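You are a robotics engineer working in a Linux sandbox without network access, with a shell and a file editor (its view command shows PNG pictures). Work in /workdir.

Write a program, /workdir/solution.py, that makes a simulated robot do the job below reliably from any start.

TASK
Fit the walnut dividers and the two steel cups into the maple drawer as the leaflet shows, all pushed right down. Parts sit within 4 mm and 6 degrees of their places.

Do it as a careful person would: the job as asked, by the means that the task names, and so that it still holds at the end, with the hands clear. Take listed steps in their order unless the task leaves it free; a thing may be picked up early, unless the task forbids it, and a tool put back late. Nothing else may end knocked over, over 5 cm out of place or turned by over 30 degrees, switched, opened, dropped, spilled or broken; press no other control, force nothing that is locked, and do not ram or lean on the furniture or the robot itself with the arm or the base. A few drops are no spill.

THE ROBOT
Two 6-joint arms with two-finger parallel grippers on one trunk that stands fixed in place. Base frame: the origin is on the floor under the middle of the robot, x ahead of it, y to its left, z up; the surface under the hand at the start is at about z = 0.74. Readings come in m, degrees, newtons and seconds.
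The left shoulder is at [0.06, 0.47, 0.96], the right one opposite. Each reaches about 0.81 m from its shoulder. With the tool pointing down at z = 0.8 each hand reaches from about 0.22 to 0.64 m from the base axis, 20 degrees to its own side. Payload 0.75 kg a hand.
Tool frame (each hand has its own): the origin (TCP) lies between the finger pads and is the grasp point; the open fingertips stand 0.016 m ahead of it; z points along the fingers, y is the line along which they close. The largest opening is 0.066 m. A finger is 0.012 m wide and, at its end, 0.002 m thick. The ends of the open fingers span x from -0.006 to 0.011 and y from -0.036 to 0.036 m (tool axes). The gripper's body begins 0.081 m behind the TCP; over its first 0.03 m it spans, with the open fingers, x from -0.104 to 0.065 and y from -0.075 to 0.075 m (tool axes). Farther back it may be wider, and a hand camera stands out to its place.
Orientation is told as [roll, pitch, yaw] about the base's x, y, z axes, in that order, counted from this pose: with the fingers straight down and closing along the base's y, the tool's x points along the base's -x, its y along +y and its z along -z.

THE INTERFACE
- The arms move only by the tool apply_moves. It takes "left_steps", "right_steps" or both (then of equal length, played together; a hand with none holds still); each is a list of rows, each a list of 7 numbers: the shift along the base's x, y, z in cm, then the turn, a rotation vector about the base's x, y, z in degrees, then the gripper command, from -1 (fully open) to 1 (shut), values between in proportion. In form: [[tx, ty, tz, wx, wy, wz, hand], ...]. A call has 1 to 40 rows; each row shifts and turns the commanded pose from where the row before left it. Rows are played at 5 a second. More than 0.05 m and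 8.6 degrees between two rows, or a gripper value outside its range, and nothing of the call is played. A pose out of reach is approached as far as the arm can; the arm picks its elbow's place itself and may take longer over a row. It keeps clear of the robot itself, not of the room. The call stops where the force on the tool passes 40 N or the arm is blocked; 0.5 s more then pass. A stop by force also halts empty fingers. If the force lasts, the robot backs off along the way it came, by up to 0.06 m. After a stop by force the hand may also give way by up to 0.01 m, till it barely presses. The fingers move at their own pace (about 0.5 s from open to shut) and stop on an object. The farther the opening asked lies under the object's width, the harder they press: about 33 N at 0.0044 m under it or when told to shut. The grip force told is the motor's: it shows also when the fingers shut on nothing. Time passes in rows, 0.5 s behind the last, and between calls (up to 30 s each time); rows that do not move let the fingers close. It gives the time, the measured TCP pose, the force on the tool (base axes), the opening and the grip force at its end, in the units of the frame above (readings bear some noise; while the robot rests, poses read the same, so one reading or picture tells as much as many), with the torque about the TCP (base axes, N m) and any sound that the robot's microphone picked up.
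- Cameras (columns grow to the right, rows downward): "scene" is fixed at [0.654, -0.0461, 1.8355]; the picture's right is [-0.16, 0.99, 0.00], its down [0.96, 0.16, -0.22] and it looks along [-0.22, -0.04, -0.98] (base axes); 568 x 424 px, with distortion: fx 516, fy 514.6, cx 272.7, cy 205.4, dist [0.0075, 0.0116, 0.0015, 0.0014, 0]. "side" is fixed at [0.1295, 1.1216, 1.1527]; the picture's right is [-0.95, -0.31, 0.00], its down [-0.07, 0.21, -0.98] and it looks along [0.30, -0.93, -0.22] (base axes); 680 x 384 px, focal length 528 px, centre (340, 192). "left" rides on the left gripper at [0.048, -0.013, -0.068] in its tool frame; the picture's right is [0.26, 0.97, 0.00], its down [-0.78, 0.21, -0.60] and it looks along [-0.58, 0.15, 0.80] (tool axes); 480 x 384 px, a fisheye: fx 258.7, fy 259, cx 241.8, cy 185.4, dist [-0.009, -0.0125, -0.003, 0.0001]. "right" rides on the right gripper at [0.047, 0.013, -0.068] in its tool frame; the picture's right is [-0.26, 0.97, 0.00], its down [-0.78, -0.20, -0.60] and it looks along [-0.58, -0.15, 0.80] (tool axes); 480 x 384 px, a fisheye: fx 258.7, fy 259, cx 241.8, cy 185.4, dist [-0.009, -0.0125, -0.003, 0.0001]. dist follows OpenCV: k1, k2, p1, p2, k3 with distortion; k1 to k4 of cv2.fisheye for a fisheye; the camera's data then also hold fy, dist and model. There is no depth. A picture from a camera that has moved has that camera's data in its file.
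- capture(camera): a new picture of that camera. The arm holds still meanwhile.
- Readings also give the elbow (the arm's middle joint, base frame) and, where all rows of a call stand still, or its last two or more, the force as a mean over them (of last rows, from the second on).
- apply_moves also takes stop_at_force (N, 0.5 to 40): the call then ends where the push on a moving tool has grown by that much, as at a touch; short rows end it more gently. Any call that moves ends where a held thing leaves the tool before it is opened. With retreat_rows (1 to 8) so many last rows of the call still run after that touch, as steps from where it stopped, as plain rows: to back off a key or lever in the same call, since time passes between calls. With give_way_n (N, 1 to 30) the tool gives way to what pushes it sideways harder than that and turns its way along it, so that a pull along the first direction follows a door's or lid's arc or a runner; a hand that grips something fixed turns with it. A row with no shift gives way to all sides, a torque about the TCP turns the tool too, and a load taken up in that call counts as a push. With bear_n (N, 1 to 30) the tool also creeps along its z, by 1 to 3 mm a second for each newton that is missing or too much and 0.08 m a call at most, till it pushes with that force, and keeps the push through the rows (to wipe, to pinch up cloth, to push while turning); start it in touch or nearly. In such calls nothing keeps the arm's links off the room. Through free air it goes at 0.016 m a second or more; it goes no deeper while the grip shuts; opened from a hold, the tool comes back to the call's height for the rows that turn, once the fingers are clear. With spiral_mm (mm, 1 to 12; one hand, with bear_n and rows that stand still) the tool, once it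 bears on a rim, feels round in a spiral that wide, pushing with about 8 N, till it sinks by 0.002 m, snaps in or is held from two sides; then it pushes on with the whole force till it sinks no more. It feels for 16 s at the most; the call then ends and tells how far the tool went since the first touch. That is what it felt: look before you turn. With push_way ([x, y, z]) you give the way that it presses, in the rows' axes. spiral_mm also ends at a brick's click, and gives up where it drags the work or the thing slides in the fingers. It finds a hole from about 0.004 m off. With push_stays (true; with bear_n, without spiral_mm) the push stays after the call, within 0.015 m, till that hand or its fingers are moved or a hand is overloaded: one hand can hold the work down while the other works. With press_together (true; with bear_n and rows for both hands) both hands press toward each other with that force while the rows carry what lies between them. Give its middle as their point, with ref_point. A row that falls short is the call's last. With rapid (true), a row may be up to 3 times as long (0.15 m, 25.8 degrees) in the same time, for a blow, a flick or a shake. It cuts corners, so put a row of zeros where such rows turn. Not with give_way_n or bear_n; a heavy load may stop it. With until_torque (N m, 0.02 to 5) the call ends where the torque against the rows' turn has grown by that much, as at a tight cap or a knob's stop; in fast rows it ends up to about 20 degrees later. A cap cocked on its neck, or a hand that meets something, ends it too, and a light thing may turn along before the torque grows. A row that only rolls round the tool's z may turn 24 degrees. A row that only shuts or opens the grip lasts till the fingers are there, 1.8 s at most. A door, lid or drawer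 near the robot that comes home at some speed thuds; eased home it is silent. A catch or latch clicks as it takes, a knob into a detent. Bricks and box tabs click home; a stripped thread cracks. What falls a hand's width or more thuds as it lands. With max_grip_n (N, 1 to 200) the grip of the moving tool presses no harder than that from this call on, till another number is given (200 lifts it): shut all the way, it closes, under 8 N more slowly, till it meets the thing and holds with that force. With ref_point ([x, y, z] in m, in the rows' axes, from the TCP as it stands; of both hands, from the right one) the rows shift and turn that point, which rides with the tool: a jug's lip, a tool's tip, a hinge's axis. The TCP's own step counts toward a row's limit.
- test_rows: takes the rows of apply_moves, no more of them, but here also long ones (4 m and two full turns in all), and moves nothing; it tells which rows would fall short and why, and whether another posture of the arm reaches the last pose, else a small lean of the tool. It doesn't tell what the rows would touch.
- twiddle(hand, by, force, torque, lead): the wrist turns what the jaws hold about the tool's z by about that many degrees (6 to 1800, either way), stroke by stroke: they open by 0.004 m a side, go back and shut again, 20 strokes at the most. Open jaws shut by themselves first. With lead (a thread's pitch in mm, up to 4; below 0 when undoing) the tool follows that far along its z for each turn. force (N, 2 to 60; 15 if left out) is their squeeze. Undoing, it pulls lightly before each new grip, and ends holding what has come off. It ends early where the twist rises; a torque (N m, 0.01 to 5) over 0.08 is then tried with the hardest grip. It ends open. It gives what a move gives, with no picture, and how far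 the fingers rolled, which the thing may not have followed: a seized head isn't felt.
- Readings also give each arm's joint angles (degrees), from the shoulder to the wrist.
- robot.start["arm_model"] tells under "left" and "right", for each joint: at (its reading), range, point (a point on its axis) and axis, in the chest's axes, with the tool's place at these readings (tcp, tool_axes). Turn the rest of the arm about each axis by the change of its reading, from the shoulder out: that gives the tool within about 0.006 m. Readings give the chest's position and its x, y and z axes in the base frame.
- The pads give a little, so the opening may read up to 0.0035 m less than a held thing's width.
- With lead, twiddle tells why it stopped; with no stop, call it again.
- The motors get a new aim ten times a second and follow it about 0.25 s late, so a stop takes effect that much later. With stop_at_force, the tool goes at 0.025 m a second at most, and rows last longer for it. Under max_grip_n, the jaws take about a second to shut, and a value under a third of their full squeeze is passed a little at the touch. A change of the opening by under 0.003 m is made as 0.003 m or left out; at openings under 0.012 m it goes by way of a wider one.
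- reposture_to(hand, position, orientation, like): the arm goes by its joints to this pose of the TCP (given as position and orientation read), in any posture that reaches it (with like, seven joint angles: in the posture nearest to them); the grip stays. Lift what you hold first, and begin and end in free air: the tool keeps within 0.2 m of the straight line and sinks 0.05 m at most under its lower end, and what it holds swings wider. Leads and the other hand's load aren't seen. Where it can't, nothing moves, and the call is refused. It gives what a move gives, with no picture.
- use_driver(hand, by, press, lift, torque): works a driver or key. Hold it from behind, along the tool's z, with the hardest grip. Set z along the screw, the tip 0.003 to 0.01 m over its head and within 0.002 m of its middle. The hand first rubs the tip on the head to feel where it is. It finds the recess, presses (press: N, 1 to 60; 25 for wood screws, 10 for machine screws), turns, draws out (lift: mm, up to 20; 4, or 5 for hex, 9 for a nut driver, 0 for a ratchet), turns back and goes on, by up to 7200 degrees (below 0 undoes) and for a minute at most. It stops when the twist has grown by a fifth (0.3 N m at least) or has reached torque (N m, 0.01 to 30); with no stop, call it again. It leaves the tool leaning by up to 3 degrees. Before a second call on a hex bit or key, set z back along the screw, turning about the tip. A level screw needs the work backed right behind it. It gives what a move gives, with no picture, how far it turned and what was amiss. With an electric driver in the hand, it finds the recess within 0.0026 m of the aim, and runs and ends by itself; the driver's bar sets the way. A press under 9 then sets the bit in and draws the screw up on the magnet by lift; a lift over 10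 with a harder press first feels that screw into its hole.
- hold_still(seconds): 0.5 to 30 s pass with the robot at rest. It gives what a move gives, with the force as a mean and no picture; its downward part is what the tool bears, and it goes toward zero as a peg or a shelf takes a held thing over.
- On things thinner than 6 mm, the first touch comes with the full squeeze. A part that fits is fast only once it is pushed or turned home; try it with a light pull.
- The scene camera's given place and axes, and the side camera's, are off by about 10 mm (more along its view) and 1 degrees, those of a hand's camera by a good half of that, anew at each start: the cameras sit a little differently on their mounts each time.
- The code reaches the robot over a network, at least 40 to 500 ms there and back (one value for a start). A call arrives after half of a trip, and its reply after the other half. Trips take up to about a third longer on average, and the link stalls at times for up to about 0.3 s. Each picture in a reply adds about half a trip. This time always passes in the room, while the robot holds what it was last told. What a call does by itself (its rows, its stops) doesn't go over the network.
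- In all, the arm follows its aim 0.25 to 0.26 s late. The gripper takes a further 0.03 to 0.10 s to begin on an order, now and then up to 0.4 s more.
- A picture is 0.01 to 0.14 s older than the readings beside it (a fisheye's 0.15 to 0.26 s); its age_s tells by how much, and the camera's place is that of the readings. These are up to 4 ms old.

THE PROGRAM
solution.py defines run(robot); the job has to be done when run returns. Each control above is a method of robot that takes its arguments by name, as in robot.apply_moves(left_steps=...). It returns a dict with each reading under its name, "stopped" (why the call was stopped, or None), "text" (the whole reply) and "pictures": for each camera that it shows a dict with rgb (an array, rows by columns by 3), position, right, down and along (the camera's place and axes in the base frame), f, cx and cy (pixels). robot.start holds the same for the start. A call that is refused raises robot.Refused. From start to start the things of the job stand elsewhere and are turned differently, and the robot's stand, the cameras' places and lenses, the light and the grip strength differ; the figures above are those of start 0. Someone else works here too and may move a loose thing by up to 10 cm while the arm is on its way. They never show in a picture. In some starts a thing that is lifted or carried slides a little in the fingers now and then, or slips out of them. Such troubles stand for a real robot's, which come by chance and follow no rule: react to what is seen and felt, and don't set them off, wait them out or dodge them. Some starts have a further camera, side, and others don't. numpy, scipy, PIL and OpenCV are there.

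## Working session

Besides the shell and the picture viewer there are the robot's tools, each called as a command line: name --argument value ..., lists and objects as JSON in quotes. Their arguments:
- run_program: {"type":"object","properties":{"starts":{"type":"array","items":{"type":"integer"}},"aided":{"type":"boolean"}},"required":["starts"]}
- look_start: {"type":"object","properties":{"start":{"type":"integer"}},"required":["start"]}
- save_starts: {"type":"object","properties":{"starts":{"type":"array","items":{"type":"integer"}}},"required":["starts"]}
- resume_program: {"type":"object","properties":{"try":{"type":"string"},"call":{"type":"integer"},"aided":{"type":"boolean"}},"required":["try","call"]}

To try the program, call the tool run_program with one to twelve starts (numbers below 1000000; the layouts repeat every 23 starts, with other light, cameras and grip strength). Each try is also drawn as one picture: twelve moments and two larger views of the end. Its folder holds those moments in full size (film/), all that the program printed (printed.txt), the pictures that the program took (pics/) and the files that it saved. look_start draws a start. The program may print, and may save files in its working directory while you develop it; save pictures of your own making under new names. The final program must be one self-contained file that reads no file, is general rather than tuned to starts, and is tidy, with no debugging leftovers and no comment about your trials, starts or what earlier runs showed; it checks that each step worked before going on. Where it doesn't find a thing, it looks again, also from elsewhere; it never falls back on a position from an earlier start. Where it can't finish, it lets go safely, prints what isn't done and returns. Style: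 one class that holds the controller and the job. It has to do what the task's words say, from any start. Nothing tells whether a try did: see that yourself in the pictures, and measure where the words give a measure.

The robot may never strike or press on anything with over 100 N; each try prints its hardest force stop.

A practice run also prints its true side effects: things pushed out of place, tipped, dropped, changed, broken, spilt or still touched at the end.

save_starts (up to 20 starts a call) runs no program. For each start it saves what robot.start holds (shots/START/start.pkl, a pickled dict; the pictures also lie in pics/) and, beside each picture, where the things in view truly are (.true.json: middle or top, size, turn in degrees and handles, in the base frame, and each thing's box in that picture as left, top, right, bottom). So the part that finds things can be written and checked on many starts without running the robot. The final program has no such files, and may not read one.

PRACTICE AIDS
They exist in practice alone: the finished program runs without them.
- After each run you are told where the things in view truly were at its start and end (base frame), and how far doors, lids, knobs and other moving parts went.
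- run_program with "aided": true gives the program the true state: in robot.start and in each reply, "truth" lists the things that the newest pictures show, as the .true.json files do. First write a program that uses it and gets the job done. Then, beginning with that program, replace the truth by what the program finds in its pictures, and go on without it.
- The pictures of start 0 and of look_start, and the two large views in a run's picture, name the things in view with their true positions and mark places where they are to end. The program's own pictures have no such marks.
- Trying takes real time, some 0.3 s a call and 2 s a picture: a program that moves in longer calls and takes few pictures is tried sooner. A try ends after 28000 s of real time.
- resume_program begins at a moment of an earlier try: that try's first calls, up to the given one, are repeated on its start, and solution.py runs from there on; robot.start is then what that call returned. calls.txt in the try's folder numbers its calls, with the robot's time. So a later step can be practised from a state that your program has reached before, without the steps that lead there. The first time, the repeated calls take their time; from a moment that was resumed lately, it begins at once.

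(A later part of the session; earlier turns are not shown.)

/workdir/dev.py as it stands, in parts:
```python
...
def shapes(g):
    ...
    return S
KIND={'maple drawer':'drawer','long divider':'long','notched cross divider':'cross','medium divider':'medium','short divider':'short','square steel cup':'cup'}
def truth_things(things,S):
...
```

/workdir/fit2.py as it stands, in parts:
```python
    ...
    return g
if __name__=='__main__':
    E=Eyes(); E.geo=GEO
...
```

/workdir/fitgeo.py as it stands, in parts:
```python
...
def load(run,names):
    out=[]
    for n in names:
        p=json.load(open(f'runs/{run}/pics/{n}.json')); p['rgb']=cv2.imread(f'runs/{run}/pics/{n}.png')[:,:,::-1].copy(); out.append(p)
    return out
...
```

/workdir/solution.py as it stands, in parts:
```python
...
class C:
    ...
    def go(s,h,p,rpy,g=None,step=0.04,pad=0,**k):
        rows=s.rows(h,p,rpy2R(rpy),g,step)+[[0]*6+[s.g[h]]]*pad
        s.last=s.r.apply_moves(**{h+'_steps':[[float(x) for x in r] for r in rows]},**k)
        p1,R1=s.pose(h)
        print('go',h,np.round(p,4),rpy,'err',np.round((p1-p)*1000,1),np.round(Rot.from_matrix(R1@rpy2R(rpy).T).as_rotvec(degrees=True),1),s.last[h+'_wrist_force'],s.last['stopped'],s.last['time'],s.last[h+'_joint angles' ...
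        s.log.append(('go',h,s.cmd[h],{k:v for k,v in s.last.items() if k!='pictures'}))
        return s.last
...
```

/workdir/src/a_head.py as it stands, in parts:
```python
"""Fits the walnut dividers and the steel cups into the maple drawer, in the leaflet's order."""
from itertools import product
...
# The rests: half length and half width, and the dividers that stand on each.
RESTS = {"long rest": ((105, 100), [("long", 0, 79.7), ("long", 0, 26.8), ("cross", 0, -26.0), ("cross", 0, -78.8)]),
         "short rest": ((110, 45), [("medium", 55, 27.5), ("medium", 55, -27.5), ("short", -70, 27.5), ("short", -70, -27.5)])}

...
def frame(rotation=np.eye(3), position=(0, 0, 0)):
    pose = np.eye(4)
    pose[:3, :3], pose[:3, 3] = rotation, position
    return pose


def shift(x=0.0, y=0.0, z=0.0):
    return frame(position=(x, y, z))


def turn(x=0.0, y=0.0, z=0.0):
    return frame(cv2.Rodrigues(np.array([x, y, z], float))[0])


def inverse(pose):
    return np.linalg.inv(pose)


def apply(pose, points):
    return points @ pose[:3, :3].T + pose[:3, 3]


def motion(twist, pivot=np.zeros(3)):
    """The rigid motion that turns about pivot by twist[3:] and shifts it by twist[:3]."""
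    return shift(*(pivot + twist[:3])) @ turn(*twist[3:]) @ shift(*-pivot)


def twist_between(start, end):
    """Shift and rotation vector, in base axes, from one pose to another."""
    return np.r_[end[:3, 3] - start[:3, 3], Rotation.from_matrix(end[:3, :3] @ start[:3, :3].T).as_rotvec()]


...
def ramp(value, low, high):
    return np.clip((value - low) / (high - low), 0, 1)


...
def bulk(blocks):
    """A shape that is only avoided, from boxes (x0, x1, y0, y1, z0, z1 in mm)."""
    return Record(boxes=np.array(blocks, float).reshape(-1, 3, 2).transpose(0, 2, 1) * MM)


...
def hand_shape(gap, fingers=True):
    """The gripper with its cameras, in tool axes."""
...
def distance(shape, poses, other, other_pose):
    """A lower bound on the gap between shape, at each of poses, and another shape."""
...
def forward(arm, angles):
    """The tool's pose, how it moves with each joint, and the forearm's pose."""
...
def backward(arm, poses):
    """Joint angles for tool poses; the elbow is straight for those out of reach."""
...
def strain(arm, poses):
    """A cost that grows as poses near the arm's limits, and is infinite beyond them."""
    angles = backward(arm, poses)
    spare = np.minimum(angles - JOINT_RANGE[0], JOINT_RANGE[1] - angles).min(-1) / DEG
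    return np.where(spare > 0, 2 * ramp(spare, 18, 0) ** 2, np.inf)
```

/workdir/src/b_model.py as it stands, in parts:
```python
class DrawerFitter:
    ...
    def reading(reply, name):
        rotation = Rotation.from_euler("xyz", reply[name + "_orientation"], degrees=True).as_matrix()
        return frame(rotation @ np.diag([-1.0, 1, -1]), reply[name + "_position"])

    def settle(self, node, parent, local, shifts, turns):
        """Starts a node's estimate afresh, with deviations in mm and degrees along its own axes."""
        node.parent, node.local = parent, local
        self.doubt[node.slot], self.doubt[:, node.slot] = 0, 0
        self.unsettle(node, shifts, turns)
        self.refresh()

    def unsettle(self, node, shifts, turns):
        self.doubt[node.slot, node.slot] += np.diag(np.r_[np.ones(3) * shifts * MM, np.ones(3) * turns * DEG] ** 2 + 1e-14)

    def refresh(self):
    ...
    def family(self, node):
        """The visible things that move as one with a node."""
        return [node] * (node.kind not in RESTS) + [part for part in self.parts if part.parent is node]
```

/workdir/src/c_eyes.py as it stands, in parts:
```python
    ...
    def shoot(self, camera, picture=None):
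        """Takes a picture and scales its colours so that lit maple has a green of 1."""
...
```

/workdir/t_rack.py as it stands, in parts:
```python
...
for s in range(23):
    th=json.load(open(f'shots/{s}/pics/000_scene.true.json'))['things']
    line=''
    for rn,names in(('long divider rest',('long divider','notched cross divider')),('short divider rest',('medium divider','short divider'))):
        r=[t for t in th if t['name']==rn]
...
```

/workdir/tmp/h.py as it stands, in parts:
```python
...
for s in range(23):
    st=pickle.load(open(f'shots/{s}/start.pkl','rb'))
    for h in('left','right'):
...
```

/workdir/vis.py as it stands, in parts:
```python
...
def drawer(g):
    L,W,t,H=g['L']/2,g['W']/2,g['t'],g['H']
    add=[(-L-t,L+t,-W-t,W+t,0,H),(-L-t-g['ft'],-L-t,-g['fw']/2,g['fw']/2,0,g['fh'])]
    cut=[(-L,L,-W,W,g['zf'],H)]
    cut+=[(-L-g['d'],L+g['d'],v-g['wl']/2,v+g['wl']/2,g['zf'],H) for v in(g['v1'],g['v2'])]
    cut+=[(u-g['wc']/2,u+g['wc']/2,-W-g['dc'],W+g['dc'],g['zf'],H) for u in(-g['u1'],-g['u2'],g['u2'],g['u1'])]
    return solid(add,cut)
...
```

```bash
cd /workdir/src && cat > d_move.py <<'EOF'
    # Moving: paths are joint angles, and each joint's command leads by its friction.

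    def send(self, arm, rows, **options):
        """Plays rows and takes in the readings; raises if the arm was stopped or lost what it held."""
        for first in range(0, len(rows), 40):
            reply = self.robot.apply_moves(**{arm.name + "_steps": [[*map(float, row), arm.grip] for row in rows[first:first + 40]]}, **options)
            for each in self.arms:
                angles = backward(each, self.reading(reply, each.name))
                travel = np.abs(angles - each.angles) @ [1, 1, 1, 0.3, 0.5, 0.15]
                self.doubt[each.slot, each.slot] += np.eye(6) * (0.006 * travel) ** 2
                each.angles, each.gap, each.force = angles, reply[each.name + "_finger_gap"], np.array(reply[each.name + "_wrist_force"])
            self.refresh()
            if reply["stopped"]:
                arm.aim, arm.slack = arm.angles + arm.bias, np.zeros(6)
                raise RuntimeError(f"the {arm.name} arm was stopped: {reply['stopped']}")

    def play(self, arm, path, pressing=False):
        rows, start, anchor = [], arm.angles, arm.angles
        slack = np.clip(arm.slack, -FRICTION, FRICTION)
        for angles in path - arm.errors:
            moved = np.abs(angles - anchor) > 0.06 * DEG
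            slack, anchor = np.where(moved, np.sign(angles - anchor) * FRICTION, slack), np.where(moved, angles, anchor)
            aim = angles + arm.bias + slack
            twist = twist_between(forward(arm, arm.aim)[0], forward(arm, aim)[0]) / np.repeat([0.01, DEG], 3)
            pieces = int(max(np.linalg.norm(twist[:3]) / 4.8, np.linalg.norm(twist[3:]) / 8.4)) + 1
            rows += [twist / pieces] * pieces
            arm.aim = aim
        self.send(arm, rows + [np.zeros(6)])
        lag = arm.aim - arm.angles
        if not pressing:
            far = np.abs(arm.angles - start) > 1.5 * FRICTION
            arm.bias = lag - np.where(far, slack, np.clip(lag - arm.bias, -FRICTION, FRICTION))
        arm.slack = lag - arm.bias

    def open_to(self, arm, gap):
        arm.grip = float(np.clip(1 - 2 * gap / FULL_GAP, -1, 1))
        self.send(arm, [np.zeros(6)] * 2)

    def slide(self, arm, goal, step=20 * MM, pressing=False):
        """Takes the tool to goal along a straight line."""
        twist = twist_between(arm.pose, goal)
        count = int(max(np.linalg.norm(twist[:3]) / step, np.linalg.norm(twist[3:]) / (5 * DEG))) + 1
        path = backward(arm, np.array([motion(twist * (i + 1) / count, arm.pose[:3, 3]) @ arm.pose for i in range(count)]))
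        if ((path < JOINT_RANGE[0] - 7 * DEG) | (path > JOINT_RANGE[1] + 5 * DEG)).any():
            raise RuntimeError(f"the {arm.name} arm does not reach")
        self.play(arm, path, pressing)

    def clearance(self, shape, poses, ignore=()):
        """The gap, up to 6 cm, between shape at each of poses and the things that are not in a hand."""
        gaps = np.full(len(poses), 60 * MM)
        for thing in self.nodes:
            if thing.shape and thing.kind != "hand" and thing not in ignore and thing.parent not in self.arms:
                hulls = [Record(boxes=np.array([[s.boxes[:, 0].min(0), s.boxes[:, 1].max(0)]])) for s in (shape, thing.shape)]
                near = distance(hulls[0], poses, hulls[1], thing.pose) < gaps
                if near.any():
                    gaps[near] = np.minimum(gaps[near], distance(shape, poses[near], thing.shape, thing.pose))
        return gaps

    def other(self, arm):
        return self.arms[arm is self.arms[0]]

    def room(self, arm, path):
        """The gap that the hand, its load and the forearm leave to everything else at each posture of path."""
        tools, _, forearms = map(np.array, zip(*[forward(arm, angles) for angles in path]))
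        other, forearm = self.other(arm), bulk([(-35, 35, -40, 40, -40, 300)])
        own = [(arm.shape, tools), (forearm, forearms)]
        beside = [(other.shape, other.pose), (forearm, other.forearm)]
        if arm.held:
            own.append((arm.held.shape, tools @ arm.held.local))
        if other.held:
            beside.append((other.held.shape, other.held.pose))
        return np.min([self.clearance(*piece) for piece in own] + [distance(*a, *b) for a, b in product(own, beside)], 0)

    def travel(self, arm, goal):
        """Takes the tool to goal by the first of some joint paths that keeps clear of everything."""
        start, end = arm.angles + arm.errors, backward(arm, goal)
        needed = min(25 * MM, 0.75 * self.room(arm, [start, end]).min())
        up, back = np.array([0, -12, 0, 0, 12, 0]) * DEG, np.array([0, -28, 35, 0, -7, 0]) * DEG
        random = np.random.default_rng(0)
        routes = [[], *[[start + a, end + b] for a, b in product((0 * up, up, back, up + back), repeat=2)]]
        routes += [[(start + end) / 2 + back + random.normal(size=6) * [0.2, 0.2, 0.3, 0.4, 0.3, 1.0]] for _ in range(80)]
        paths = []
        for route in routes:
            stops, path = [start, *[np.clip(stop, *JOINT_RANGE) for stop in route], end], []
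            for a, b in zip(stops, stops[1:]):
                path += list(np.linspace(a, b, int(np.linalg.norm((b - a) * [2.2, 2.2, 1.8, 1, 1.2, 1]) / (6.5 * DEG)) + 2)[1:])
            paths.append(np.array(path))
        for path in sorted(paths, key=len):
            if self.room(arm, path).min() >= needed:
                return self.play(arm, path)
        raise RuntimeError(f"the {arm.name} arm finds no free way")

    def park(self, arm):
        goal = shift(*arm.shoulder) @ shift(0.17, 0.1 * arm.side, 0.12) @ turn(y=np.pi)
        if np.linalg.norm(goal[:3, 3] - arm.pose[:3, 3]) > 50 * MM:
            self.travel(arm, goal)

EOF
cat > e_plan.py <<'EOF'
    # Planning: which hand takes a part where, and whether it has to be handed over.

    def grips(self, kind):
        """Tool poses in a part's axes that pinch solid wood or steel near its top, and their costs."""
        length, width, height = np.array(PART_SIZES[kind]) * MM
        spacing = 10 * MM if length > 0.1 else 5 * MM
        steps = int((length / 2 - 10 * MM) / spacing + 1e-6)
        options = np.array(list(product(range(0, 360, 90 if kind == "cup" else 180), np.arange(-60, 61, 7.5),
                                        np.arange(-steps, steps + 1) * spacing)))
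        depth = (3 if kind == "cup" else 10) * MM
        poses = np.array([turn(z=yaw * DEG) @ shift(along, 0, height / 2 - depth) @ turn(y=np.pi + lean * DEG)
                          for yaw, lean, along in options])
        pads = np.array([(x, width / 2 / MM - 0.5, z, 1 / MM) for x, z in ((-7, 6), (0, 6), (7, 6), (0, 15))]) * MM
        points, boxes = (poses @ pads.T).transpose(0, 2, 1)[:, :, None, :3], self.shapes[kind].boxes
        sound = ((points >= boxes[:, 0]) & (points <= boxes[:, 1])).all(3).any(2).all(1)
        sound &= distance(hand_shape(width, fingers=False), poses, self.shapes[kind], np.eye(4)) > 6 * MM
        costs = (options[:, 1] / 35) ** 2 + (WEIGHTS[kind] * options[:, 2] / 0.03) ** 2 + (options[:, 2] / length) ** 2
        return poses[sound], costs[sound]

    def grip_costs(self, arm, part, tools, gap, rise):
        """What it costs an arm to stand at each of the tool poses and above it; infinite where it cannot."""
        costs = np.maximum(strain(arm, tools), strain(arm, shift(z=rise) @ tools))
        free = np.isfinite(costs)
        room = self.clearance(hand_shape(gap), tools[free], [part])
        costs[free] += np.where(room > 2 * MM, ramp(room, 9 * MM, 2 * MM), np.inf)
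        return costs

    @staticmethod
    def gaps(kind):
        """The openings to approach a part with and to let it go with."""
        width = PART_SIZES[kind][1] * MM
        return min(width + 28 * MM, FULL_GAP), width + 7 * MM

    def place_options(self, arm, part, place, grips):
        """For each grip: the cost of fitting the part with it, the part's pose in the drawer and its height on release."""
        costs, choices = np.full(len(grips), np.inf), [None] * len(grips)
        turns = {"cross": (0,), "cup": (0, 90, 180, 270)}.get(part.kind, (0, 180))
        for yaw, lift in product(turns, np.array([0, 6, 12, 18]) * MM):
            local, better = place.local @ turn(z=yaw * DEG), np.flatnonzero(costs > 120 * lift)
            tools = shift(z=lift) @ self.drawer.pose @ local @ grips[better]
            found = self.grip_costs(arm, part, tools, self.gaps(part.kind)[1], place.mouth + 45 * MM - lift) + 120 * lift
            for index in better[found < costs[better]]:
                choices[index] = Record(local=local, lift=lift)
            costs[better] = np.minimum(costs[better], found)
        return costs, choices

    def meeting(self, part, giver, first, taker, second):
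        """The best pose over the table at which two hands can hold a part by these grips, or None."""
        middle, downward = (first[:3, 3] + second[:3, 3]) / 2, first[:3, 2] + second[:3, 2]
        level = frame(Rotation.align_vectors([[0, 0, -1]], [downward])[0].as_matrix()) @ shift(*-middle)
        poses = np.array([shift(x, y, TABLE + z) @ turn(y=-tip * DEG) @ turn(z=yaw * DEG) @ level for x, y, z, tip, yaw in
                          product((0.36, 0.42), (-0.06, 0, 0.06), (0.17, 0.22), (0, 25), range(0, 360, 20))])
        costs = 10 * (poses[:, 2, 3] - TABLE) + sum(
            np.maximum(strain(arm, poses @ grip), strain(arm, poses @ grip @ shift(z=-60 * MM)))
            for arm, grip in ((giver, first), (taker, second)))
        for index in np.argsort(costs)[:min(40, np.isfinite(costs).sum())]:
            pose = poses[index:index + 1]
            pieces = [(part.shape, pose), (hand_shape(FULL_GAP), pose @ first), (hand_shape(FULL_GAP), pose @ second)]
            if min(self.clearance(*piece, [part])[0] for piece in pieces) > 35 * MM:
                return pose[0]
        return None

    def plan(self, parts, places):
        """The cheapest way to bring one of parts to one of places, or None."""
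        grips, base = self.grips(parts[0].kind)
        wide, narrow = self.gaps(parts[0].kind)
        picks = [(part, arm, base + self.grip_costs(arm, part, part.pose @ grips, wide, 60 * MM))
                 for part, arm in product(parts, self.arms)]
        puts = [(place, arm, *self.place_options(arm, parts[0], place, grips)) for place, arm in product(places, self.arms)]
        best = Record(cost=np.inf)
        for (part, giver, pick), (place, taker, put, choices) in sorted(product(picks, puts), key=lambda pair: pair[0][1] is not pair[1][1]):
            if giver is taker:
                index = np.argmin(pick + put)
                if pick[index] + put[index] < best.cost:
                    best = Record(cost=pick[index] + put[index], part=part, place=place, giver=giver, taker=giver,
                                  first=grips[index], **vars(choices[index]))
                continue
            for index in np.argsort(pick):
                totals = 2.5 + 0.5 * pick[index] + base + put
                hopeful = np.flatnonzero(totals < best.cost)
                if not len(hopeful):
                    break
                apart = distance(hand_shape(wide), grips[hopeful], hand_shape(narrow), grips[index])
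                totals = totals[hopeful] + np.where(apart > 4 * MM, ramp(apart, 12 * MM, 4 * MM), np.inf)
                if totals.min() < best.cost:
                    second = hopeful[totals.argmin()]
                    meeting = self.meeting(part, giver, grips[index], taker, grips[second])
                    if meeting is not None:
                        best = Record(cost=totals.min(), part=part, place=place, giver=giver, taker=taker, first=grips[index],
                                      second=grips[second], meeting=meeting, **vars(choices[second]))
        return best if np.isfinite(best.cost) else None

EOF
cat > f_job.py <<'EOF'
    # The job.

    def look(self, camera):
        """Takes a picture and fits the drawer and the held part to it."""
        shot = self.shoot(camera)
        self.unsettle(self.drawer, (0.1, 0.1, 0), (0, 0, 0.03))
        seen = self.fit(shot, self.family(self.drawer)) is not None
        for arm in self.arms:
            if arm.held:
                self.unsettle(arm.held, (0.7, 0.1, 0.7), (0.1, 1.5, 0.1))
                seen &= self.fit(shot, [arm.held]) is not None
        return seen

    def take(self, arm, part, grip, away):
        """Comes at a part from the direction away, closes on it by the given grip and checks the hold."""
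        self.open_to(arm, self.gaps(part.kind)[0])
        self.travel(arm, shift(*away * 65 * MM) @ part.pose @ grip)
        for height in (30 * MM, 0, 0):
            group = part.parent if part.parent and part.parent.kind in RESTS else part
            if self.fit(self.shoot(arm.camera), self.family(group)) is None:
                raise RuntimeError(f"the {part.kind} is not where it was")
            goal = shift(*away * height) @ part.pose @ grip
            if np.linalg.norm(twist_between(arm.pose, goal)[:3]) > 1.5 * MM:
                self.slide(arm, goal)
        self.open_to(arm, 0)
        if abs(arm.gap - PART_SIZES[part.kind][1] * MM + 1.5 * MM) > 3 * MM:
            raise RuntimeError(f"the {arm.name} hand missed the {part.kind}")
        held = inverse(grip) @ inverse(arm.pose @ inverse(grip)) @ part.pose
        error = twist_between(inverse(grip), inverse(arm.pose) @ part.pose) * [1, 0, 1, 0, 1, 0]
        local = motion(error, inverse(grip)[:3, 3]) @ inverse(grip)
        sideways = np.abs(grip[:3, 1])
        self.settle(part, arm, local, 1.2 - 0.9 * sideways, 0.4 + 1.1 * sideways)
        arm.held = part

    def hand_over(self, plan):
        giver, taker, part = plan.giver, plan.taker, plan.part
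        self.travel(giver, plan.meeting @ inverse(part.local))
        self.take(taker, part, plan.second, -(part.pose @ plan.second)[:3, 2])
        giver.held = None
        self.open_to(giver, self.gaps(part.kind)[1] + 6 * MM)
        self.slide(giver, giver.pose @ shift(z=-70 * MM))
        self.park(giver)

    def offsets(self, part, local):
        """Where the part's two lower ends are from their seats: along, across and up."""
        length, _, height = np.array(PART_SIZES[part.kind]) * MM
        ends = np.array([[-length / 2, 0, -height / 2], [length / 2, 0, -height / 2]])
        return apply(inverse(self.drawer.pose @ local) @ part.pose, ends) - ends

    def wiggle(self, arm, part, plan, height, size):
        """Presses the part lightly on what stops it, and circles until it may drop in."""
        length, _, tall = np.array(PART_SIZES[part.kind]) * MM
        foot = self.drawer.pose @ plan.local @ shift(z=height - tall / 2)
        time = np.arange(1, 25)
        size = size * np.minimum(1, np.minimum(time, 24 - time) / 4)
        poses = [foot @ shift(s * np.sin(t * 0.9), s * np.cos(t * 1.3)) @ turn(z=s / max(length, 0.12) * np.sin(t * 0.55))
                 @ shift(z=tall / 2) @ inverse(part.local) for s, t in zip(size, time)]
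        self.play(arm, backward(arm, np.array(poses)), pressing=True)

    def insert(self, plan):
        arm, part, place = plan.taker, plan.part, plan.place

        def tool(height):
            return self.drawer.pose @ plan.local @ shift(z=height) @ inverse(part.local)

        self.travel(arm, tool(place.mouth + 45 * MM))
        self.look(arm.camera)
        self.slide(arm, tool(place.mouth + 12 * MM))
        for _ in range(3):
            for _ in range(3):
                self.look(arm.camera)
                self.report(plan, "hover")
                offsets = self.offsets(part, plan.local)
                if np.abs(offsets[:, :2]).max() < 0.8 * MM and offsets[:, 2].min() < place.mouth + 8 * MM:
                    break
                self.slide(arm, tool(place.mouth + 5 * MM))
            stalls = 0
            while stalls < 4:
                before = self.offsets(part, plan.local)[:, 2]
                if before.max() < plan.lift + 1.5 * MM:
                    break
                height = max(before.mean() - 12 * MM, plan.lift - 6 * MM)
                if stalls:
                    self.wiggle(arm, part, plan, before.mean() - 6 * MM, (1 + 0.7 * stalls) * MM)
                else:
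                    self.slide(arm, tool(height), 5 * MM, pressing=True)
                self.report(plan, "blind")
                self.look(arm.camera)
                self.report(plan, f"sink {stalls}")
                stalls = 0 if before.max() - self.offsets(part, plan.local)[:, 2].max() > 4.5 * MM else stalls + 1
            else:
                self.slide(arm, tool(place.mouth + 8 * MM))
                continue
            self.open_to(arm, self.gaps(part.kind)[1])
            arm.held, place.part = None, part
            self.settle(part, self.drawer, plan.local, (0.6, 0.4, 0.5), (0.5, 0.1, 0.2))
            self.slide(arm, shift(z=75 * MM) @ arm.pose)
            self.look(arm.camera)
            self.report(plan, "seated")
            return
        raise RuntimeError(f"the {part.kind} does not go in")

    def report(self, plan, words):
        pass

    def fit_next(self, kind):
        plan = self.plan([part for part in self.parts if part.kind == kind and part.parent is not self.drawer],
                         [place for place in self.places if place.kind == kind and not place.part])
        self.report(plan, "plan")
        self.park(self.other(plan.giver))
        self.take(plan.giver, plan.part, plan.first, np.array([0, 0, 1.0]))
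        self.slide(plan.giver, shift(z=70 * MM) @ plan.giver.pose)
        if plan.taker is not plan.giver:
            self.hand_over(plan)
        self.insert(plan)

    def run(self):
        self.survey()
        for place in self.places:
            self.fit_next(place.kind)
        for arm in self.arms:
            self.park(arm)


EOF
cat > z_dev.py <<'EOF'
import pickle, time, traceback
np.set_printoptions(precision=1, suppress=True, linewidth=220)
KIND = {'maple drawer': 'drawer', 'long divider': 'long', 'notched cross divider': 'cross', 'medium divider': 'medium', 'short divider': 'short', 'square steel cup': 'cup',
        'long divider rest': 'long rest', 'short divider rest': 'short rest', 'drawer leaflet': 'leaflet'}
class Spy:
    def __init__(s, robot): s.robot, s.start, s.calls, s.truth, s.time, s.pics = robot, robot.start, 0, robot.start.get('truth'), 0, 0
    def __getattr__(s, name):
        def call(**k):
            r = getattr(s.robot, name)(**k); s.calls += 1; s.time = r.get('time', s.time); s.pics += name == 'capture'
            if r.get('truth'): s.truth = r['truth']
            if r.get('stopped'): print('   STOPPED', s.calls, r['stopped'])
            if 'sound' in r.get('text', ''): print('   SOUND', s.calls, [l for l in r['text'].split('\n') if 'sound' in l])
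            return r
        return call
class Dev(DrawerFitter):
    def __init__(s, robot):
        s.snaps, s.moves = [], []
        super().__init__(Spy(robot))
    def truth_survey(s):
        th = s.robot.truth; th = th['things'] if isinstance(th, dict) else th
        P = {}
        for t in th: P.setdefault(KIND.get(t['name']), []).append(shift(*t['centre'][:2], TABLE) @ turn(z=t['yaw'] * DEG))
        s.drawer = s.add('drawer', None, P['drawer'][0] @ shift(.018), (3, 3, .3), (.1, .1, 1))
        s.add('leaflet', None, P['leaflet'][0] @ turn(z=np.pi / 2) if 'leaflet' in P else shift(s.drawer.pose[0, 3] + .26, 0, TABLE), 0, 0)
        for kind, (_, slots) in RESTS.items():
            pose = P[kind][0] @ turn(z=np.pi / 2) if kind in P else P['long'][0] @ shift(y=-.0797)
            rest = s.add(kind, None, pose, (3, 3, .3), (.1, .1, 1))
            s.parts += [s.add(k, rest, shift(x * MM, y * MM, 31 * MM), (1, .4, .2), (.5, .1, .2)) for k, x, y in slots]
        s.parts += [s.add('cup', None, p @ shift(z=36 * MM), (3, 3, .3), (.1, .1, 2)) for p in P['cup']]
        for arm in s.arms:
            shot = s.shoot(arm.camera, s.robot.start['pictures'][arm.name])
            for g in [s.drawer] + [n for n in s.nodes if n.kind in RESTS]: s.fit(shot, s.family(g))
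    def fit(s, shot, bodies, *a, **k):
        s.snaps.append(pickle.dumps(dict(nodes=[{**vars(n), 'shape': None, 'parent': n.parent and n.parent.slot.start // 6, 'held': None, 'camera': None} for n in s.nodes], doubt=s.doubt.astype('f4'),
                       pic=s.robot.pics, cam=shot.camera.slot.start // 6, bodies=[b.slot.start // 6 for b in bodies], call=s.robot.calls)))
        before = inverse(shot.camera.pose) @ bodies[0].pose; before = shot.camera.pose @ before; cam = shot.camera.pose
        r = super().fit(shot, bodies, *a, **k)
        tw = twist_between(before, cam @ inverse(shot.camera.pose) @ bodies[0].pose) / np.repeat([MM, DEG], 3)
        if VERBOSE or r is None: print('    fit#%d %s %s' % (len(s.snaps) - 1, shot.camera.name, bodies[0].kind), s.last_note, 'REFUSED' if r is None else tw)
        return r
    def note(s, shot, bodies, st):
        s.last_note = 'none' if st['hit'] is None else '%d/%d' % (st['hit'].sum(), (st['hit'] | ~st['hidden']).sum()); s.state = st
    def play(s, arm, path, pressing=False):
        a0, b0, s0 = arm.angles, arm.bias, arm.slack
        super().play(arm, path, pressing)
        s.moves.append(dict(arm=arm.name, start=a0, path=path - arm.errors, end=arm.angles, bias=b0, slack=s0, aim=arm.aim, pressing=pressing, force=arm.force, call=s.robot.calls, held=arm.held and arm.held.kind))
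    def report(s, plan, words):
        head = '[%d %.0fs]' % (s.robot.calls, s.robot.time)
        if words == 'plan':
            d = lambda g: 's=%.0f lean=%.0f cam=%+d' % (g[0, 3] / MM + g[1, 3] / MM, np.degrees(np.arcsin(g[0, 2] + g[1, 2])), np.sign(g[0, 0] + g[1, 0]))
            print(head, 'PLAN', plan and (plan.part.kind, 'cost %.1f' % plan.cost, plan.giver.name, d(plan.first), plan.taker.name if plan.taker is not plan.giver else '', d(plan.second) if plan.taker is not plan.giver else '', 'lift', plan.lift / MM, plan.local[:2, 3] / MM))
            return
        o = s.offsets(plan.part, plan.local) / MM; arm = plan.taker
        tilt = twist_between(inverse(getattr(plan, 'second', plan.first)), plan.part.local) / np.repeat([MM, DEG], 3) if arm.held else ''
        print(head, '%-7s' % words, o[0], o[1], 'F', arm.force, 'inhand', tilt)
VERBOSE = True
def run(robot):
    job = Dev(robot); t0 = time.time()
    if robot.start.get('truth'): job.survey = job.truth_survey
    try: job.run()
    except Exception: traceback.print_exc(file=__import__('sys').stdout)
    print('real', round(time.time() - t0), 'cpu', round(time.process_time()), 'pics', job.robot.pics)
    pickle.dump((job.snaps, job.moves), open('snaps.pkl', 'wb'))
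EOF
cd /workdir && cat > build.sh <<'EOF'
#!/bin/bash
cd /workdir && cat src/[a-y]_*.py src/z_dev.py > solution.py && python -c "import solution"
EOF
chmod +x build.sh && ./build.sh && cat > t_plan.py <<'EOF'
import sys,json,pickle,time; from solution import *
import solution; solution.VERBOSE=False
def mk(s):
    st=pickle.load(open(f'shots/{s}/start.pkl','rb')); st['truth']=json.load(open(f'shots/{s}/pics/000_scene.true.json'))
    return Dev(Record(start=st))
if __name__=='__main__':
  for s in map(int,sys.argv[1:]):
    j=mk(s); j.truth_survey(); print('== start',s,[np.degrees(a.errors) for a in j.arms])
    for place in j.places:
        t0=time.time()
        plan=j.plan([p for p in j.parts if p.kind==place.kind and p.parent is not j.drawer],[p for p in j.places if p.kind==place.kind and not p.part])
        j.robot.time=time.time()-t0; j.report(plan,'plan')
        if plan: plan.place.part=plan.part; j.settle(plan.part,j.drawer,plan.local,0,0)
EOF
python t_plan.py 8 1 13
```

```text
    fit#1 left long none REFUSED
    fit#5 right medium none REFUSED
== start 8 [array([-1. , -0.5,  0.6,  0.9, -1. ,  1.9]), array([-0.6, -0.3,  0.1,  0.6,  0.5,  0.6])]
[0 0s] PLAN ('long', 'cost 0.5', 'right', 's=0 lean=-15 cam=-1', '', '', 'lift', np.float64(0.0), array([  0. , -49.4]))
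[0 0s] PLAN ('long', 'cost 1.0', 'right', 's=10 lean=-22 cam=-1', '', '', 'lift', np.float64(0.0), array([ 0. , 18.8]))
[0 0s] PLAN ('cross', 'cost 0.1', 'right', 's=-10 lean=7 cam=+1', '', '', 'lift', np.float64(0.0), array([91.6,  0. ]))
[0 1s] PLAN ('cross', 'cost 3.7', 'right', 's=60 lean=-22 cam=-1', 'left', 's=-10 lean=23 cam=-1', 'lift', np.float64(0.0), array([-91.6,   0. ]))
[0 0s] PLAN ('medium', 'cost 3.0', 'left', 's=10 lean=-30 cam=+1', '', '', 'lift', np.float64(0.0), array([-30. ,  68.6]))
[0 1s] PLAN ('medium', 'cost 4.6', 'left', 's=-35 lean=37 cam=+1', 'right', 's=10 lean=-23 cam=+1', 'lift', np.float64(0.0), array([30. , 68.6]))
[0 0s] PLAN ('short', 'cost 0.4', 'left', 's=5 lean=7 cam=-1', '', '', 'lift', np.float64(0.0), array([-30. , -83.9]))
[0 1s] PLAN ('short', 'cost 4.8', 'left', 's=-5 lean=-38 cam=-1', '', '', 'lift', np.float64(12.0), array([ 30. , -15.3]))
[0 1s] PLAN ('cup', 'cost 2.5', 'left', 's=0 lean=0 cam=-1', '', '', 'lift', np.float64(18.0), array([-123.3,  -83.4]))
[0 1s] PLAN ('cup', 'cost 4.4', 'left', 's=10 lean=-45 cam=-1', '', '', 'lift', np.float64(18.0), array([123.3, -83.4]))
    fit#1 left long none REFUSED
    fit#5 right medium none REFUSED
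== start 1 [array([-0.4, -0. ,  0.1,  1. , -0. , -0.8]), array([ 0.4, -1.3,  0.2,  1.2,  0.3,  4.5])]
[0 0s] PLAN ('long', 'cost 1.4', 'right', 's=-10 lean=23 cam=-1', '', '', 'lift', np.float64(0.0), array([  0. , -49.4]))
[0 0s] PLAN ('long', 'cost 4.9', 'right', 's=-20 lean=22 cam=+1', 'left', 's=20 lean=-30 cam=+1', 'lift', np.float64(0.0), array([ 0. , 18.8]))
[0 0s] PLAN ('cross', 'cost 0.4', 'right', 's=-10 lean=15 cam=-1', '', '', 'lift', np.float64(0.0), array([91.6,  0. ]))
[0 1s] PLAN ('cross', 'cost 4.0', 'right', 's=70 lean=-15 cam=-1', 'left', 's=-10 lean=23 cam=-1', 'lift', np.float64(0.0), array([-91.6,   0. ]))
[0 0s] PLAN ('medium', 'cost 0.2', 'left', 's=-15 lean=7 cam=-1', '', '', 'lift', np.float64(0.0), array([-30. ,  68.6]))
[0 0s] PLAN ('medium', 'cost 1.0', 'left', 's=0 lean=-22 cam=-1', '', '', 'lift', np.float64(0.0), array([30. , 68.6]))
[0 0s] PLAN ('short', 'cost 0.2', 'left', 's=-5 lean=-7 cam=-1', '', '', 'lift', np.float64(0.0), array([ 30. , -15.3]))
[0 0s] PLAN ('short', 'cost 0.2', 'left', 's=-5 lean=-7 cam=-1', '', '', 'lift', np.float64(0.0), array([-30. , -83.9]))
[0 1s] PLAN ('cup', 'cost 2.6', 'left', 's=-5 lean=0 cam=-1', '', '', 'lift', np.float64(18.0), array([-123.3,  -83.4]))
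[0 1s] PLAN ('cup', 'cost 3.3', 'left', 's=0 lean=23 cam=-1', '', '', 'lift', np.float64(18.0), array([123.3, -83.4]))
    fit#1 left long none REFUSED
    fit#5 right medium none REFUSED
== start 13 [array([-0.5, -0.9,  1. , -0.4, -1.7, -1.6]), array([-1.5, -0.2,  0.3,  2.1,  1.6, -2.2])]
[0 0s] PLAN ('long', 'cost 3.4', 'right', 's=-10 lean=30 cam=-1', '', '', 'lift', np.float64(0.0), array([  0. , -49.4]))
[0 1s] PLAN ('long', 'cost 8.8', 'right', 's=0 lean=22 cam=+1', 'left', 's=50 lean=-30 cam=+1', 'lift', np.float64(0.0), array([ 0. , 18.8]))
[0 0s] PLAN ('cross', 'cost 1.3', 'right', 's=-10 lean=23 cam=-1', '', '', 'lift', np.float64(0.0), array([91.6,  0. ]))
[0 0s] PLAN ('cross', 'cost 5.7', 'right', 's=30 lean=-7 cam=-1', 'left', 's=-70 lean=23 cam=-1', 'lift', np.float64(0.0), array([-91.6,   0. ]))
[0 0s] PLAN ('medium', 'cost 7.0', 'left', 's=-30 lean=37 cam=+1', '', '', 'lift', np.float64(18.0), array([-30. ,  68.6]))
[0 0s] PLAN None
[0 0s] PLAN ('short', 'cost 0.9', 'left', 's=5 lean=7 cam=-1', '', '', 'lift', np.float64(0.0), array([-30. , -83.9]))
[0 0s] PLAN ('short', 'cost 7.6', 'left', 's=20 lean=-30 cam=-1', 'right', 's=-10 lean=30 cam=-1', 'lift', np.float64(18.0), array([ 30. , -15.3]))
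[0 1s] PLAN ('cup', 'cost 3.1', 'left', 's=5 lean=-15 cam=+1', '', '', 'lift', np.float64(18.0), array([-123.3,  -83.4]))
[0 1s] PLAN ('cup', 'cost 7.6', 'left', 's=15 lean=-30 cam=+1', 'right', 's=-15 lean=30 cam=+1', 'lift', np.float64(18.0), array([123.3, -83.4]))
```

```bash
cd /workdir; ls; cat build.sh; wc -l src/*; cat src/a_head.py
```

```text
anA.py
anA2.py
build.sh
core.py
dev.py
expA.py
expB.py
fit2.py
fit3.py
fitgeo.py
kin.py
lib0.py
mont.py
pics
runs
shots
solution.py
src
start0
t_plan.py
t_rack.py
t_track.py
tmp
vis.py
zoom.py
#!/bin/bash
cd /workdir && cat src/[a-y]_*.py src/z_dev.py > solution.py && python -c "import solution"
  229 src/a_head.py
   92 src/b_model.py
  255 src/c_eyes.py
   97 src/d_move.py
   92 src/e_plan.py
  124 src/f_job.py
   63 src/z_dev.py
  952 total
"""Fits the walnut dividers and the steel cups into the maple drawer, in the leaflet's order."""
from itertools import product
from types import SimpleNamespace as Record

import cv2
import numpy as np
from scipy.linalg import block_diag
from scipy.ndimage import gaussian_filter1d
from scipy.spatial.transform import Rotation

MM = 1e-3
DEG = np.pi / 180
TABLE = 0.74
AIR, MAPLE, WALNUT, PAINT, STEEL = range(5)

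# The drawer in mm: u runs from its front to its back, v across it, both from the middle of its inside.
HALF_U, HALF_V, WALL, RIM, FLOOR, GROOVE = 151.5, 111.5, 13.7, 74.5, 10.0, 4.0
LONG_V, CROSS_U, SHORT_U = (-49.4, 18.8), 91.6, 30.0
PART_SIZES = {"long": (308, 12, 50), "cross": (228, 7, 50), "medium": (92, 7, 50),
              "short": (61, 7, 50), "cup": (54, 54, 72)}
WEIGHTS = {"long": 1.2, "cross": 0.5, "medium": 0.2, "short": 0.15, "cup": 1.0}
# The leaflet's steps: kind, u, v, turn in degrees, and the height of the highest edge that the part has to pass.
PLACES = [("long", 0, LONG_V[0], 0, RIM), ("long", 0, LONG_V[1], 0, RIM),
          ("cross", CROSS_U, 0, 90, RIM), ("cross", -CROSS_U, 0, 90, RIM),
          ("medium", SHORT_U, 68.6, 90, RIM), ("medium", -SHORT_U, 68.6, 90, RIM),
          ("short", SHORT_U, -15.3, 90, FLOOR + 50), ("short", -SHORT_U, -83.9, 90, RIM),
          ("cup", 123.3, -83.4, 0, RIM), ("cup", -123.3, -83.4, 0, RIM)]
# The rests: half length and half width, and the dividers that stand on each.
RESTS = {"long rest": ((105, 100), [("long", 0, 79.7), ("long", 0, 26.8), ("cross", 0, -26.0), ("cross", 0, -78.8)]),
         "short rest": ((110, 45), [("medium", 55, 27.5), ("medium", 55, -27.5), ("short", -70, 27.5), ("short", -70, -27.5)])}

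JOINT_AXES = np.eye(3)[[2, 1, 1, 2, 1, 2]]
JOINT_RANGE = np.array([[-100, -60, 22, -120, 15, -168], [100, 76, 155, 120, 120, 168]]) * DEG
FRICTION = np.array([0.13, 0.8, 0.35, 0.18, 0.3, 0.25]) * DEG
FULL_GAP = 66 * MM


def frame(rotation=np.eye(3), position=(0, 0, 0)):
    pose = np.eye(4)
    pose[:3, :3], pose[:3, 3] = rotation, position
    return pose


def shift(x=0.0, y=0.0, z=0.0):
    return frame(position=(x, y, z))


def turn(x=0.0, y=0.0, z=0.0):
    return frame(cv2.Rodrigues(np.array([x, y, z], float))[0])


def inverse(pose):
    return np.linalg.inv(pose)


def apply(pose, points):
    return points @ pose[:3, :3].T + pose[:3, 3]


def motion(twist, pivot=np.zeros(3)):
    """The rigid motion that turns about pivot by twist[3:] and shifts it by twist[:3]."""
    return shift(*(pivot + twist[:3])) @ turn(*twist[3:]) @ shift(*-pivot)


def twist_between(start, end):
    """Shift and rotation vector, in base axes, from one pose to another."""
    return np.r_[end[:3, 3] - start[:3, 3], Rotation.from_matrix(end[:3, :3] @ start[:3, :3].T).as_rotvec()]


def carry(pose, pivot):
    """Maps a twist in the axes of pose, about its origin, to base axes about pivot."""
    matrix = np.kron(np.eye(2), pose[:3, :3])
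    matrix[:3, 3:] = np.cross(pose[:3, :3].T, pivot - pose[:3, 3]).T
    return matrix


def ramp(value, low, high):
    return np.clip((value - low) / (high - low), 0, 1)


def camera_pose(picture):
    axes = np.array([picture["right"], picture["down"], picture["along"]], float).T
    return frame(Rotation.from_matrix(axes).as_matrix(), picture["position"])


def project(picture, points):
    """Pixels of points that are given in the camera's axes."""
    x, y, z = np.moveaxis(points, -1, 0)
    k = picture.get("dist", np.zeros(5))
    if picture.get("model") == "fisheye":
        radius = np.hypot(x, y) + 1e-12
        angle = np.minimum(np.arctan2(radius, z), 1.5)
        gain = angle * np.polyval([*k[3::-1], 1], angle ** 2) / radius
        a, b = x * gain, y * gain
    else:
        x, y = x / np.maximum(z, MM), y / np.maximum(z, MM)
        square = np.minimum(x * x + y * y, 2)
        gain = np.polyval([k[4], k[1], k[0], 1], square)
        a = x * gain + 2 * k[2] * x * y + k[3] * (square + 2 * x * x)
        b = y * gain + k[2] * (square + 2 * y * y) + 2 * k[3] * x * y
    return np.stack([picture["f"] * a + picture["cx"],
                     picture.get("fy", picture["f"]) * b + picture["cy"]], -1)


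def bulk(blocks):
    """A shape that is only avoided, from boxes (x0, x1, y0, y1, z0, z1 in mm)."""
    return Record(boxes=np.array(blocks, float).reshape(-1, 3, 2).transpose(0, 2, 1) * MM)


def solid(blocks, cuts=()):
    """A shape that is also looked for: blocks minus cuts, with points along its outer edges."""
    boxes = np.array([*blocks, *cuts], float) * MM
    grid = [np.unique(boxes[:, 2 * a:2 * a + 2]) for a in range(3)]
    filled = np.zeros([len(g) + 1 for g in grid], bool)
    for i, box in enumerate(boxes):
        cells = [slice(*np.searchsorted(grid[a], box[2 * a:2 * a + 2]) + 1) for a in range(3)]
        filled[tuple(cells)] = i < len(blocks)
    points, ways, labels, ranks = [], [], [], []
    for a in range(3):
        b, c = (a + 1) % 3, (a + 2) % 3
        cell = filled.transpose(a, b, c)
        code = cell[:, :-1, :-1] + 2 * cell[:, 1:, :-1] + 4 * cell[:, :-1, 1:] + 8 * cell[:, 1:, 1:]
        for j, k in np.ndindex(code.shape[1:]):
            changes = np.flatnonzero(np.diff(code[:, j, k]))
            for first, last in zip(changes, changes[1:]):
                if code[first + 1, j, k] in (1, 2, 4, 8):
                    count = max(1, round((grid[a][last] - grid[a][first]) / (1.5 * MM)))
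                    line = np.zeros((count, 3))
                    line[:, a] = np.linspace(grid[a][first], grid[a][last], 2 * count + 1)[1::2]
                    line[:, b], line[:, c] = grid[b][j], grid[c][k]
                    points.append(line)
                    ways.append(np.tile(np.eye(3)[a], (count, 1)))
                    labels.append(np.full(count, len(labels)))
                    ranks.append(np.arange(count) - count // 2)
    cover, left = [], filled.copy()
    while left.any():
        low = np.argwhere(left)[0]
        high = low + 1
        for a in (2, 0, 1):
            while filled[tuple(map(slice, low, high + np.eye(3, dtype=int)[a]))].all():
                high[a] += 1
        left[tuple(map(slice, low, high))] = False
        cover.append([[grid[a][corner[a] - 1] for a in range(3)] for corner in (low, high)])
    return Record(boxes=np.array(cover), points=np.vstack(points), ways=np.vstack(ways),
                  labels=np.concatenate(labels), ranks=np.concatenate(ranks))


def block(x, y, z):
    return (-x / 2, x / 2, -y / 2, y / 2, -z / 2, z / 2)


def make_shapes():
    u, v = HALF_U + WALL, HALF_V + WALL
    cuts = {
        "drawer": [(-HALF_U, HALF_U, -HALF_V, HALF_V, FLOOR, RIM),
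                   *[(-HALF_U - GROOVE, HALF_U + GROOVE, at - 6.7, at + 6.7, FLOOR, RIM) for at in LONG_V],
                   *[(at - 4.3, at + 4.3, -HALF_V - GROOVE, HALF_V + GROOVE, FLOOR, RIM)
                     for at in (-CROSS_U, -SHORT_U, SHORT_U, CROSS_U)]],
        "long": [*[(at - 4.2, at + 4.2, -6, 6, -0.5, 25) for at in (-CROSS_U, CROSS_U)],
                 *[(at - 4.2, at + 4.2, y, y + 3, -25, 25) for at in (-SHORT_U, SHORT_U) for y in (-6, 3)]],
        "cross": [(at - 6.9, at + 6.9, -3.5, 3.5, -25, 1) for at in LONG_V],
        "cup": [(-25.8, 25.8, -25.8, 25.8, -34.8, 36)]}
    shapes = {kind: solid([block(*size)], cuts.get(kind, ())) for kind, size in PART_SIZES.items()}
    shapes["drawer"] = solid([(-u, u, -v, v, 0, RIM), (-u - 18.8, -u, -137, 137, 0, 100)], cuts["drawer"])
    shapes["leaflet"] = bulk([(-97 + 18.5 * i, 97, -210, 210, 0, 26.5 * (i + 1)) for i in range(10)])
    shapes["table"] = bulk([(-500, 1500, -1200, 1200, -100, 0), (-500, 150, -1200, 1200, 0, 130)])
    shapes.update({kind: bulk([(-x, x, -y, y, 0, 19)]) for kind, ((x, y), _) in RESTS.items()})
    return shapes


def hand_shape(gap, fingers=True):
    """The gripper with its cameras, in tool axes."""
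    slices = [(-4, 8, 3, 11, 16), (-6, 10, 5, 6, 11), (-9, 11, 8, -1, 6), (-12, 12, 11, -9, -1),
              (-16, 14, 15, -18, -9), (-20, 17, 20, -30, -18), (-25, 22, 25, -42, -30), (-27, 31, 28, -81, -42)]
    half = gap / 2 / MM
    blades = [(x0, x1, *sorted([side * half, side * (half + y)]), z0, z1)
              for x0, x1, y, z0, z1 in slices for side in (-1, 1)]
    return bulk(blades * fingers + [(-27, 27, -75, 75, -108, -81), (40, 66, -27, 27, -92, -62),
                                    (-110, -30, -22, 22, -148, -97), (-35, 35, -35, 35, -225, -108)])


def distance(shape, poses, other, other_pose):
    """A lower bound on the gap between shape, at each of poses, and another shape."""
    relative = inverse(other_pose) @ np.reshape(poses, (-1, 4, 4))
    own = relative[:, :3, :3].transpose(0, 2, 1)
    crossed = np.cross(own[:, :, None], np.eye(3)).reshape(-1, 9, 3) + [1e-9, 0, 0]
    axes = np.concatenate([own, np.broadcast_to(np.eye(3), own.shape),
                           crossed / np.linalg.norm(crossed, axis=2, keepdims=True)], 1)
    turned = axes @ relative[:, :3, :3]
    middles = turned @ shape.boxes.mean(1).T + axes @ relative[:, :3, 3:]
    halves = np.abs(turned) @ np.diff(shape.boxes, axis=1)[:, 0].T / 2
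    gaps = np.full(len(relative), np.inf)
    for low, high in other.boxes:
        apart = np.abs(middles - (axes @ (low + high) / 2)[..., None]) - halves - (np.abs(axes) @ (high - low) / 2)[..., None]
        gaps = np.minimum(gaps, apart.max(1).min(1))
    return gaps


def forward(arm, angles):
    """The tool's pose, how it moves with each joint, and the forearm's pose."""
    pose, joints = shift(*arm.shoulder), []
    for axis, angle, link in zip(JOINT_AXES, angles, arm.links):
        pose = pose @ turn(*axis * angle)
        joints.append(pose)
        pose = pose @ shift(z=link)
    axes = np.array([joint[:3, :3] @ axis for joint, axis in zip(joints, JOINT_AXES)])
    levers = pose[:3, 3] - np.array(joints)[:, :3, 3]
    return pose, np.c_[np.cross(axes, levers), axes].T, joints[2]


def backward(arm, poses):
    """Joint angles for tool poses; the elbow is straight for those out of reach."""
    upper, fore, hand = arm.links[[1, 2, 4]]
    x, y, z = np.moveaxis(poses[..., :3, 3] - hand * poses[..., :3, 2] - arm.shoulder, -1, 0)
    waist = np.arctan2(y, x)
    elbow = np.arccos(np.clip((x * x + y * y + z * z - upper ** 2 - fore ** 2) / (2 * upper * fore), -1, 1))
    lift = np.arctan2(np.hypot(x, y), z) - np.arctan2(fore * np.sin(elbow), upper + fore * np.cos(elbow))
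    forearm = Rotation.from_euler("ZY", np.stack([waist, lift + elbow], -1).reshape(-1, 2)).as_matrix()
    wrist = forearm.reshape(*waist.shape, 3, 3).swapaxes(-1, -2) @ poses[..., :3, :3]
    return np.stack([waist, lift, elbow, np.arctan2(wrist[..., 1, 2], wrist[..., 0, 2]),
                     np.arccos(np.clip(wrist[..., 2, 2], -1, 1)), np.arctan2(wrist[..., 2, 1], -wrist[..., 2, 0])], -1)


def strain(arm, poses):
    """A cost that grows as poses near the arm's limits, and is infinite beyond them."""
    angles = backward(arm, poses)
    spare = np.minimum(angles - JOINT_RANGE[0], JOINT_RANGE[1] - angles).min(-1) / DEG
    return np.where(spare > 0, 2 * ramp(spare, 18, 0) ** 2, np.inf)
```

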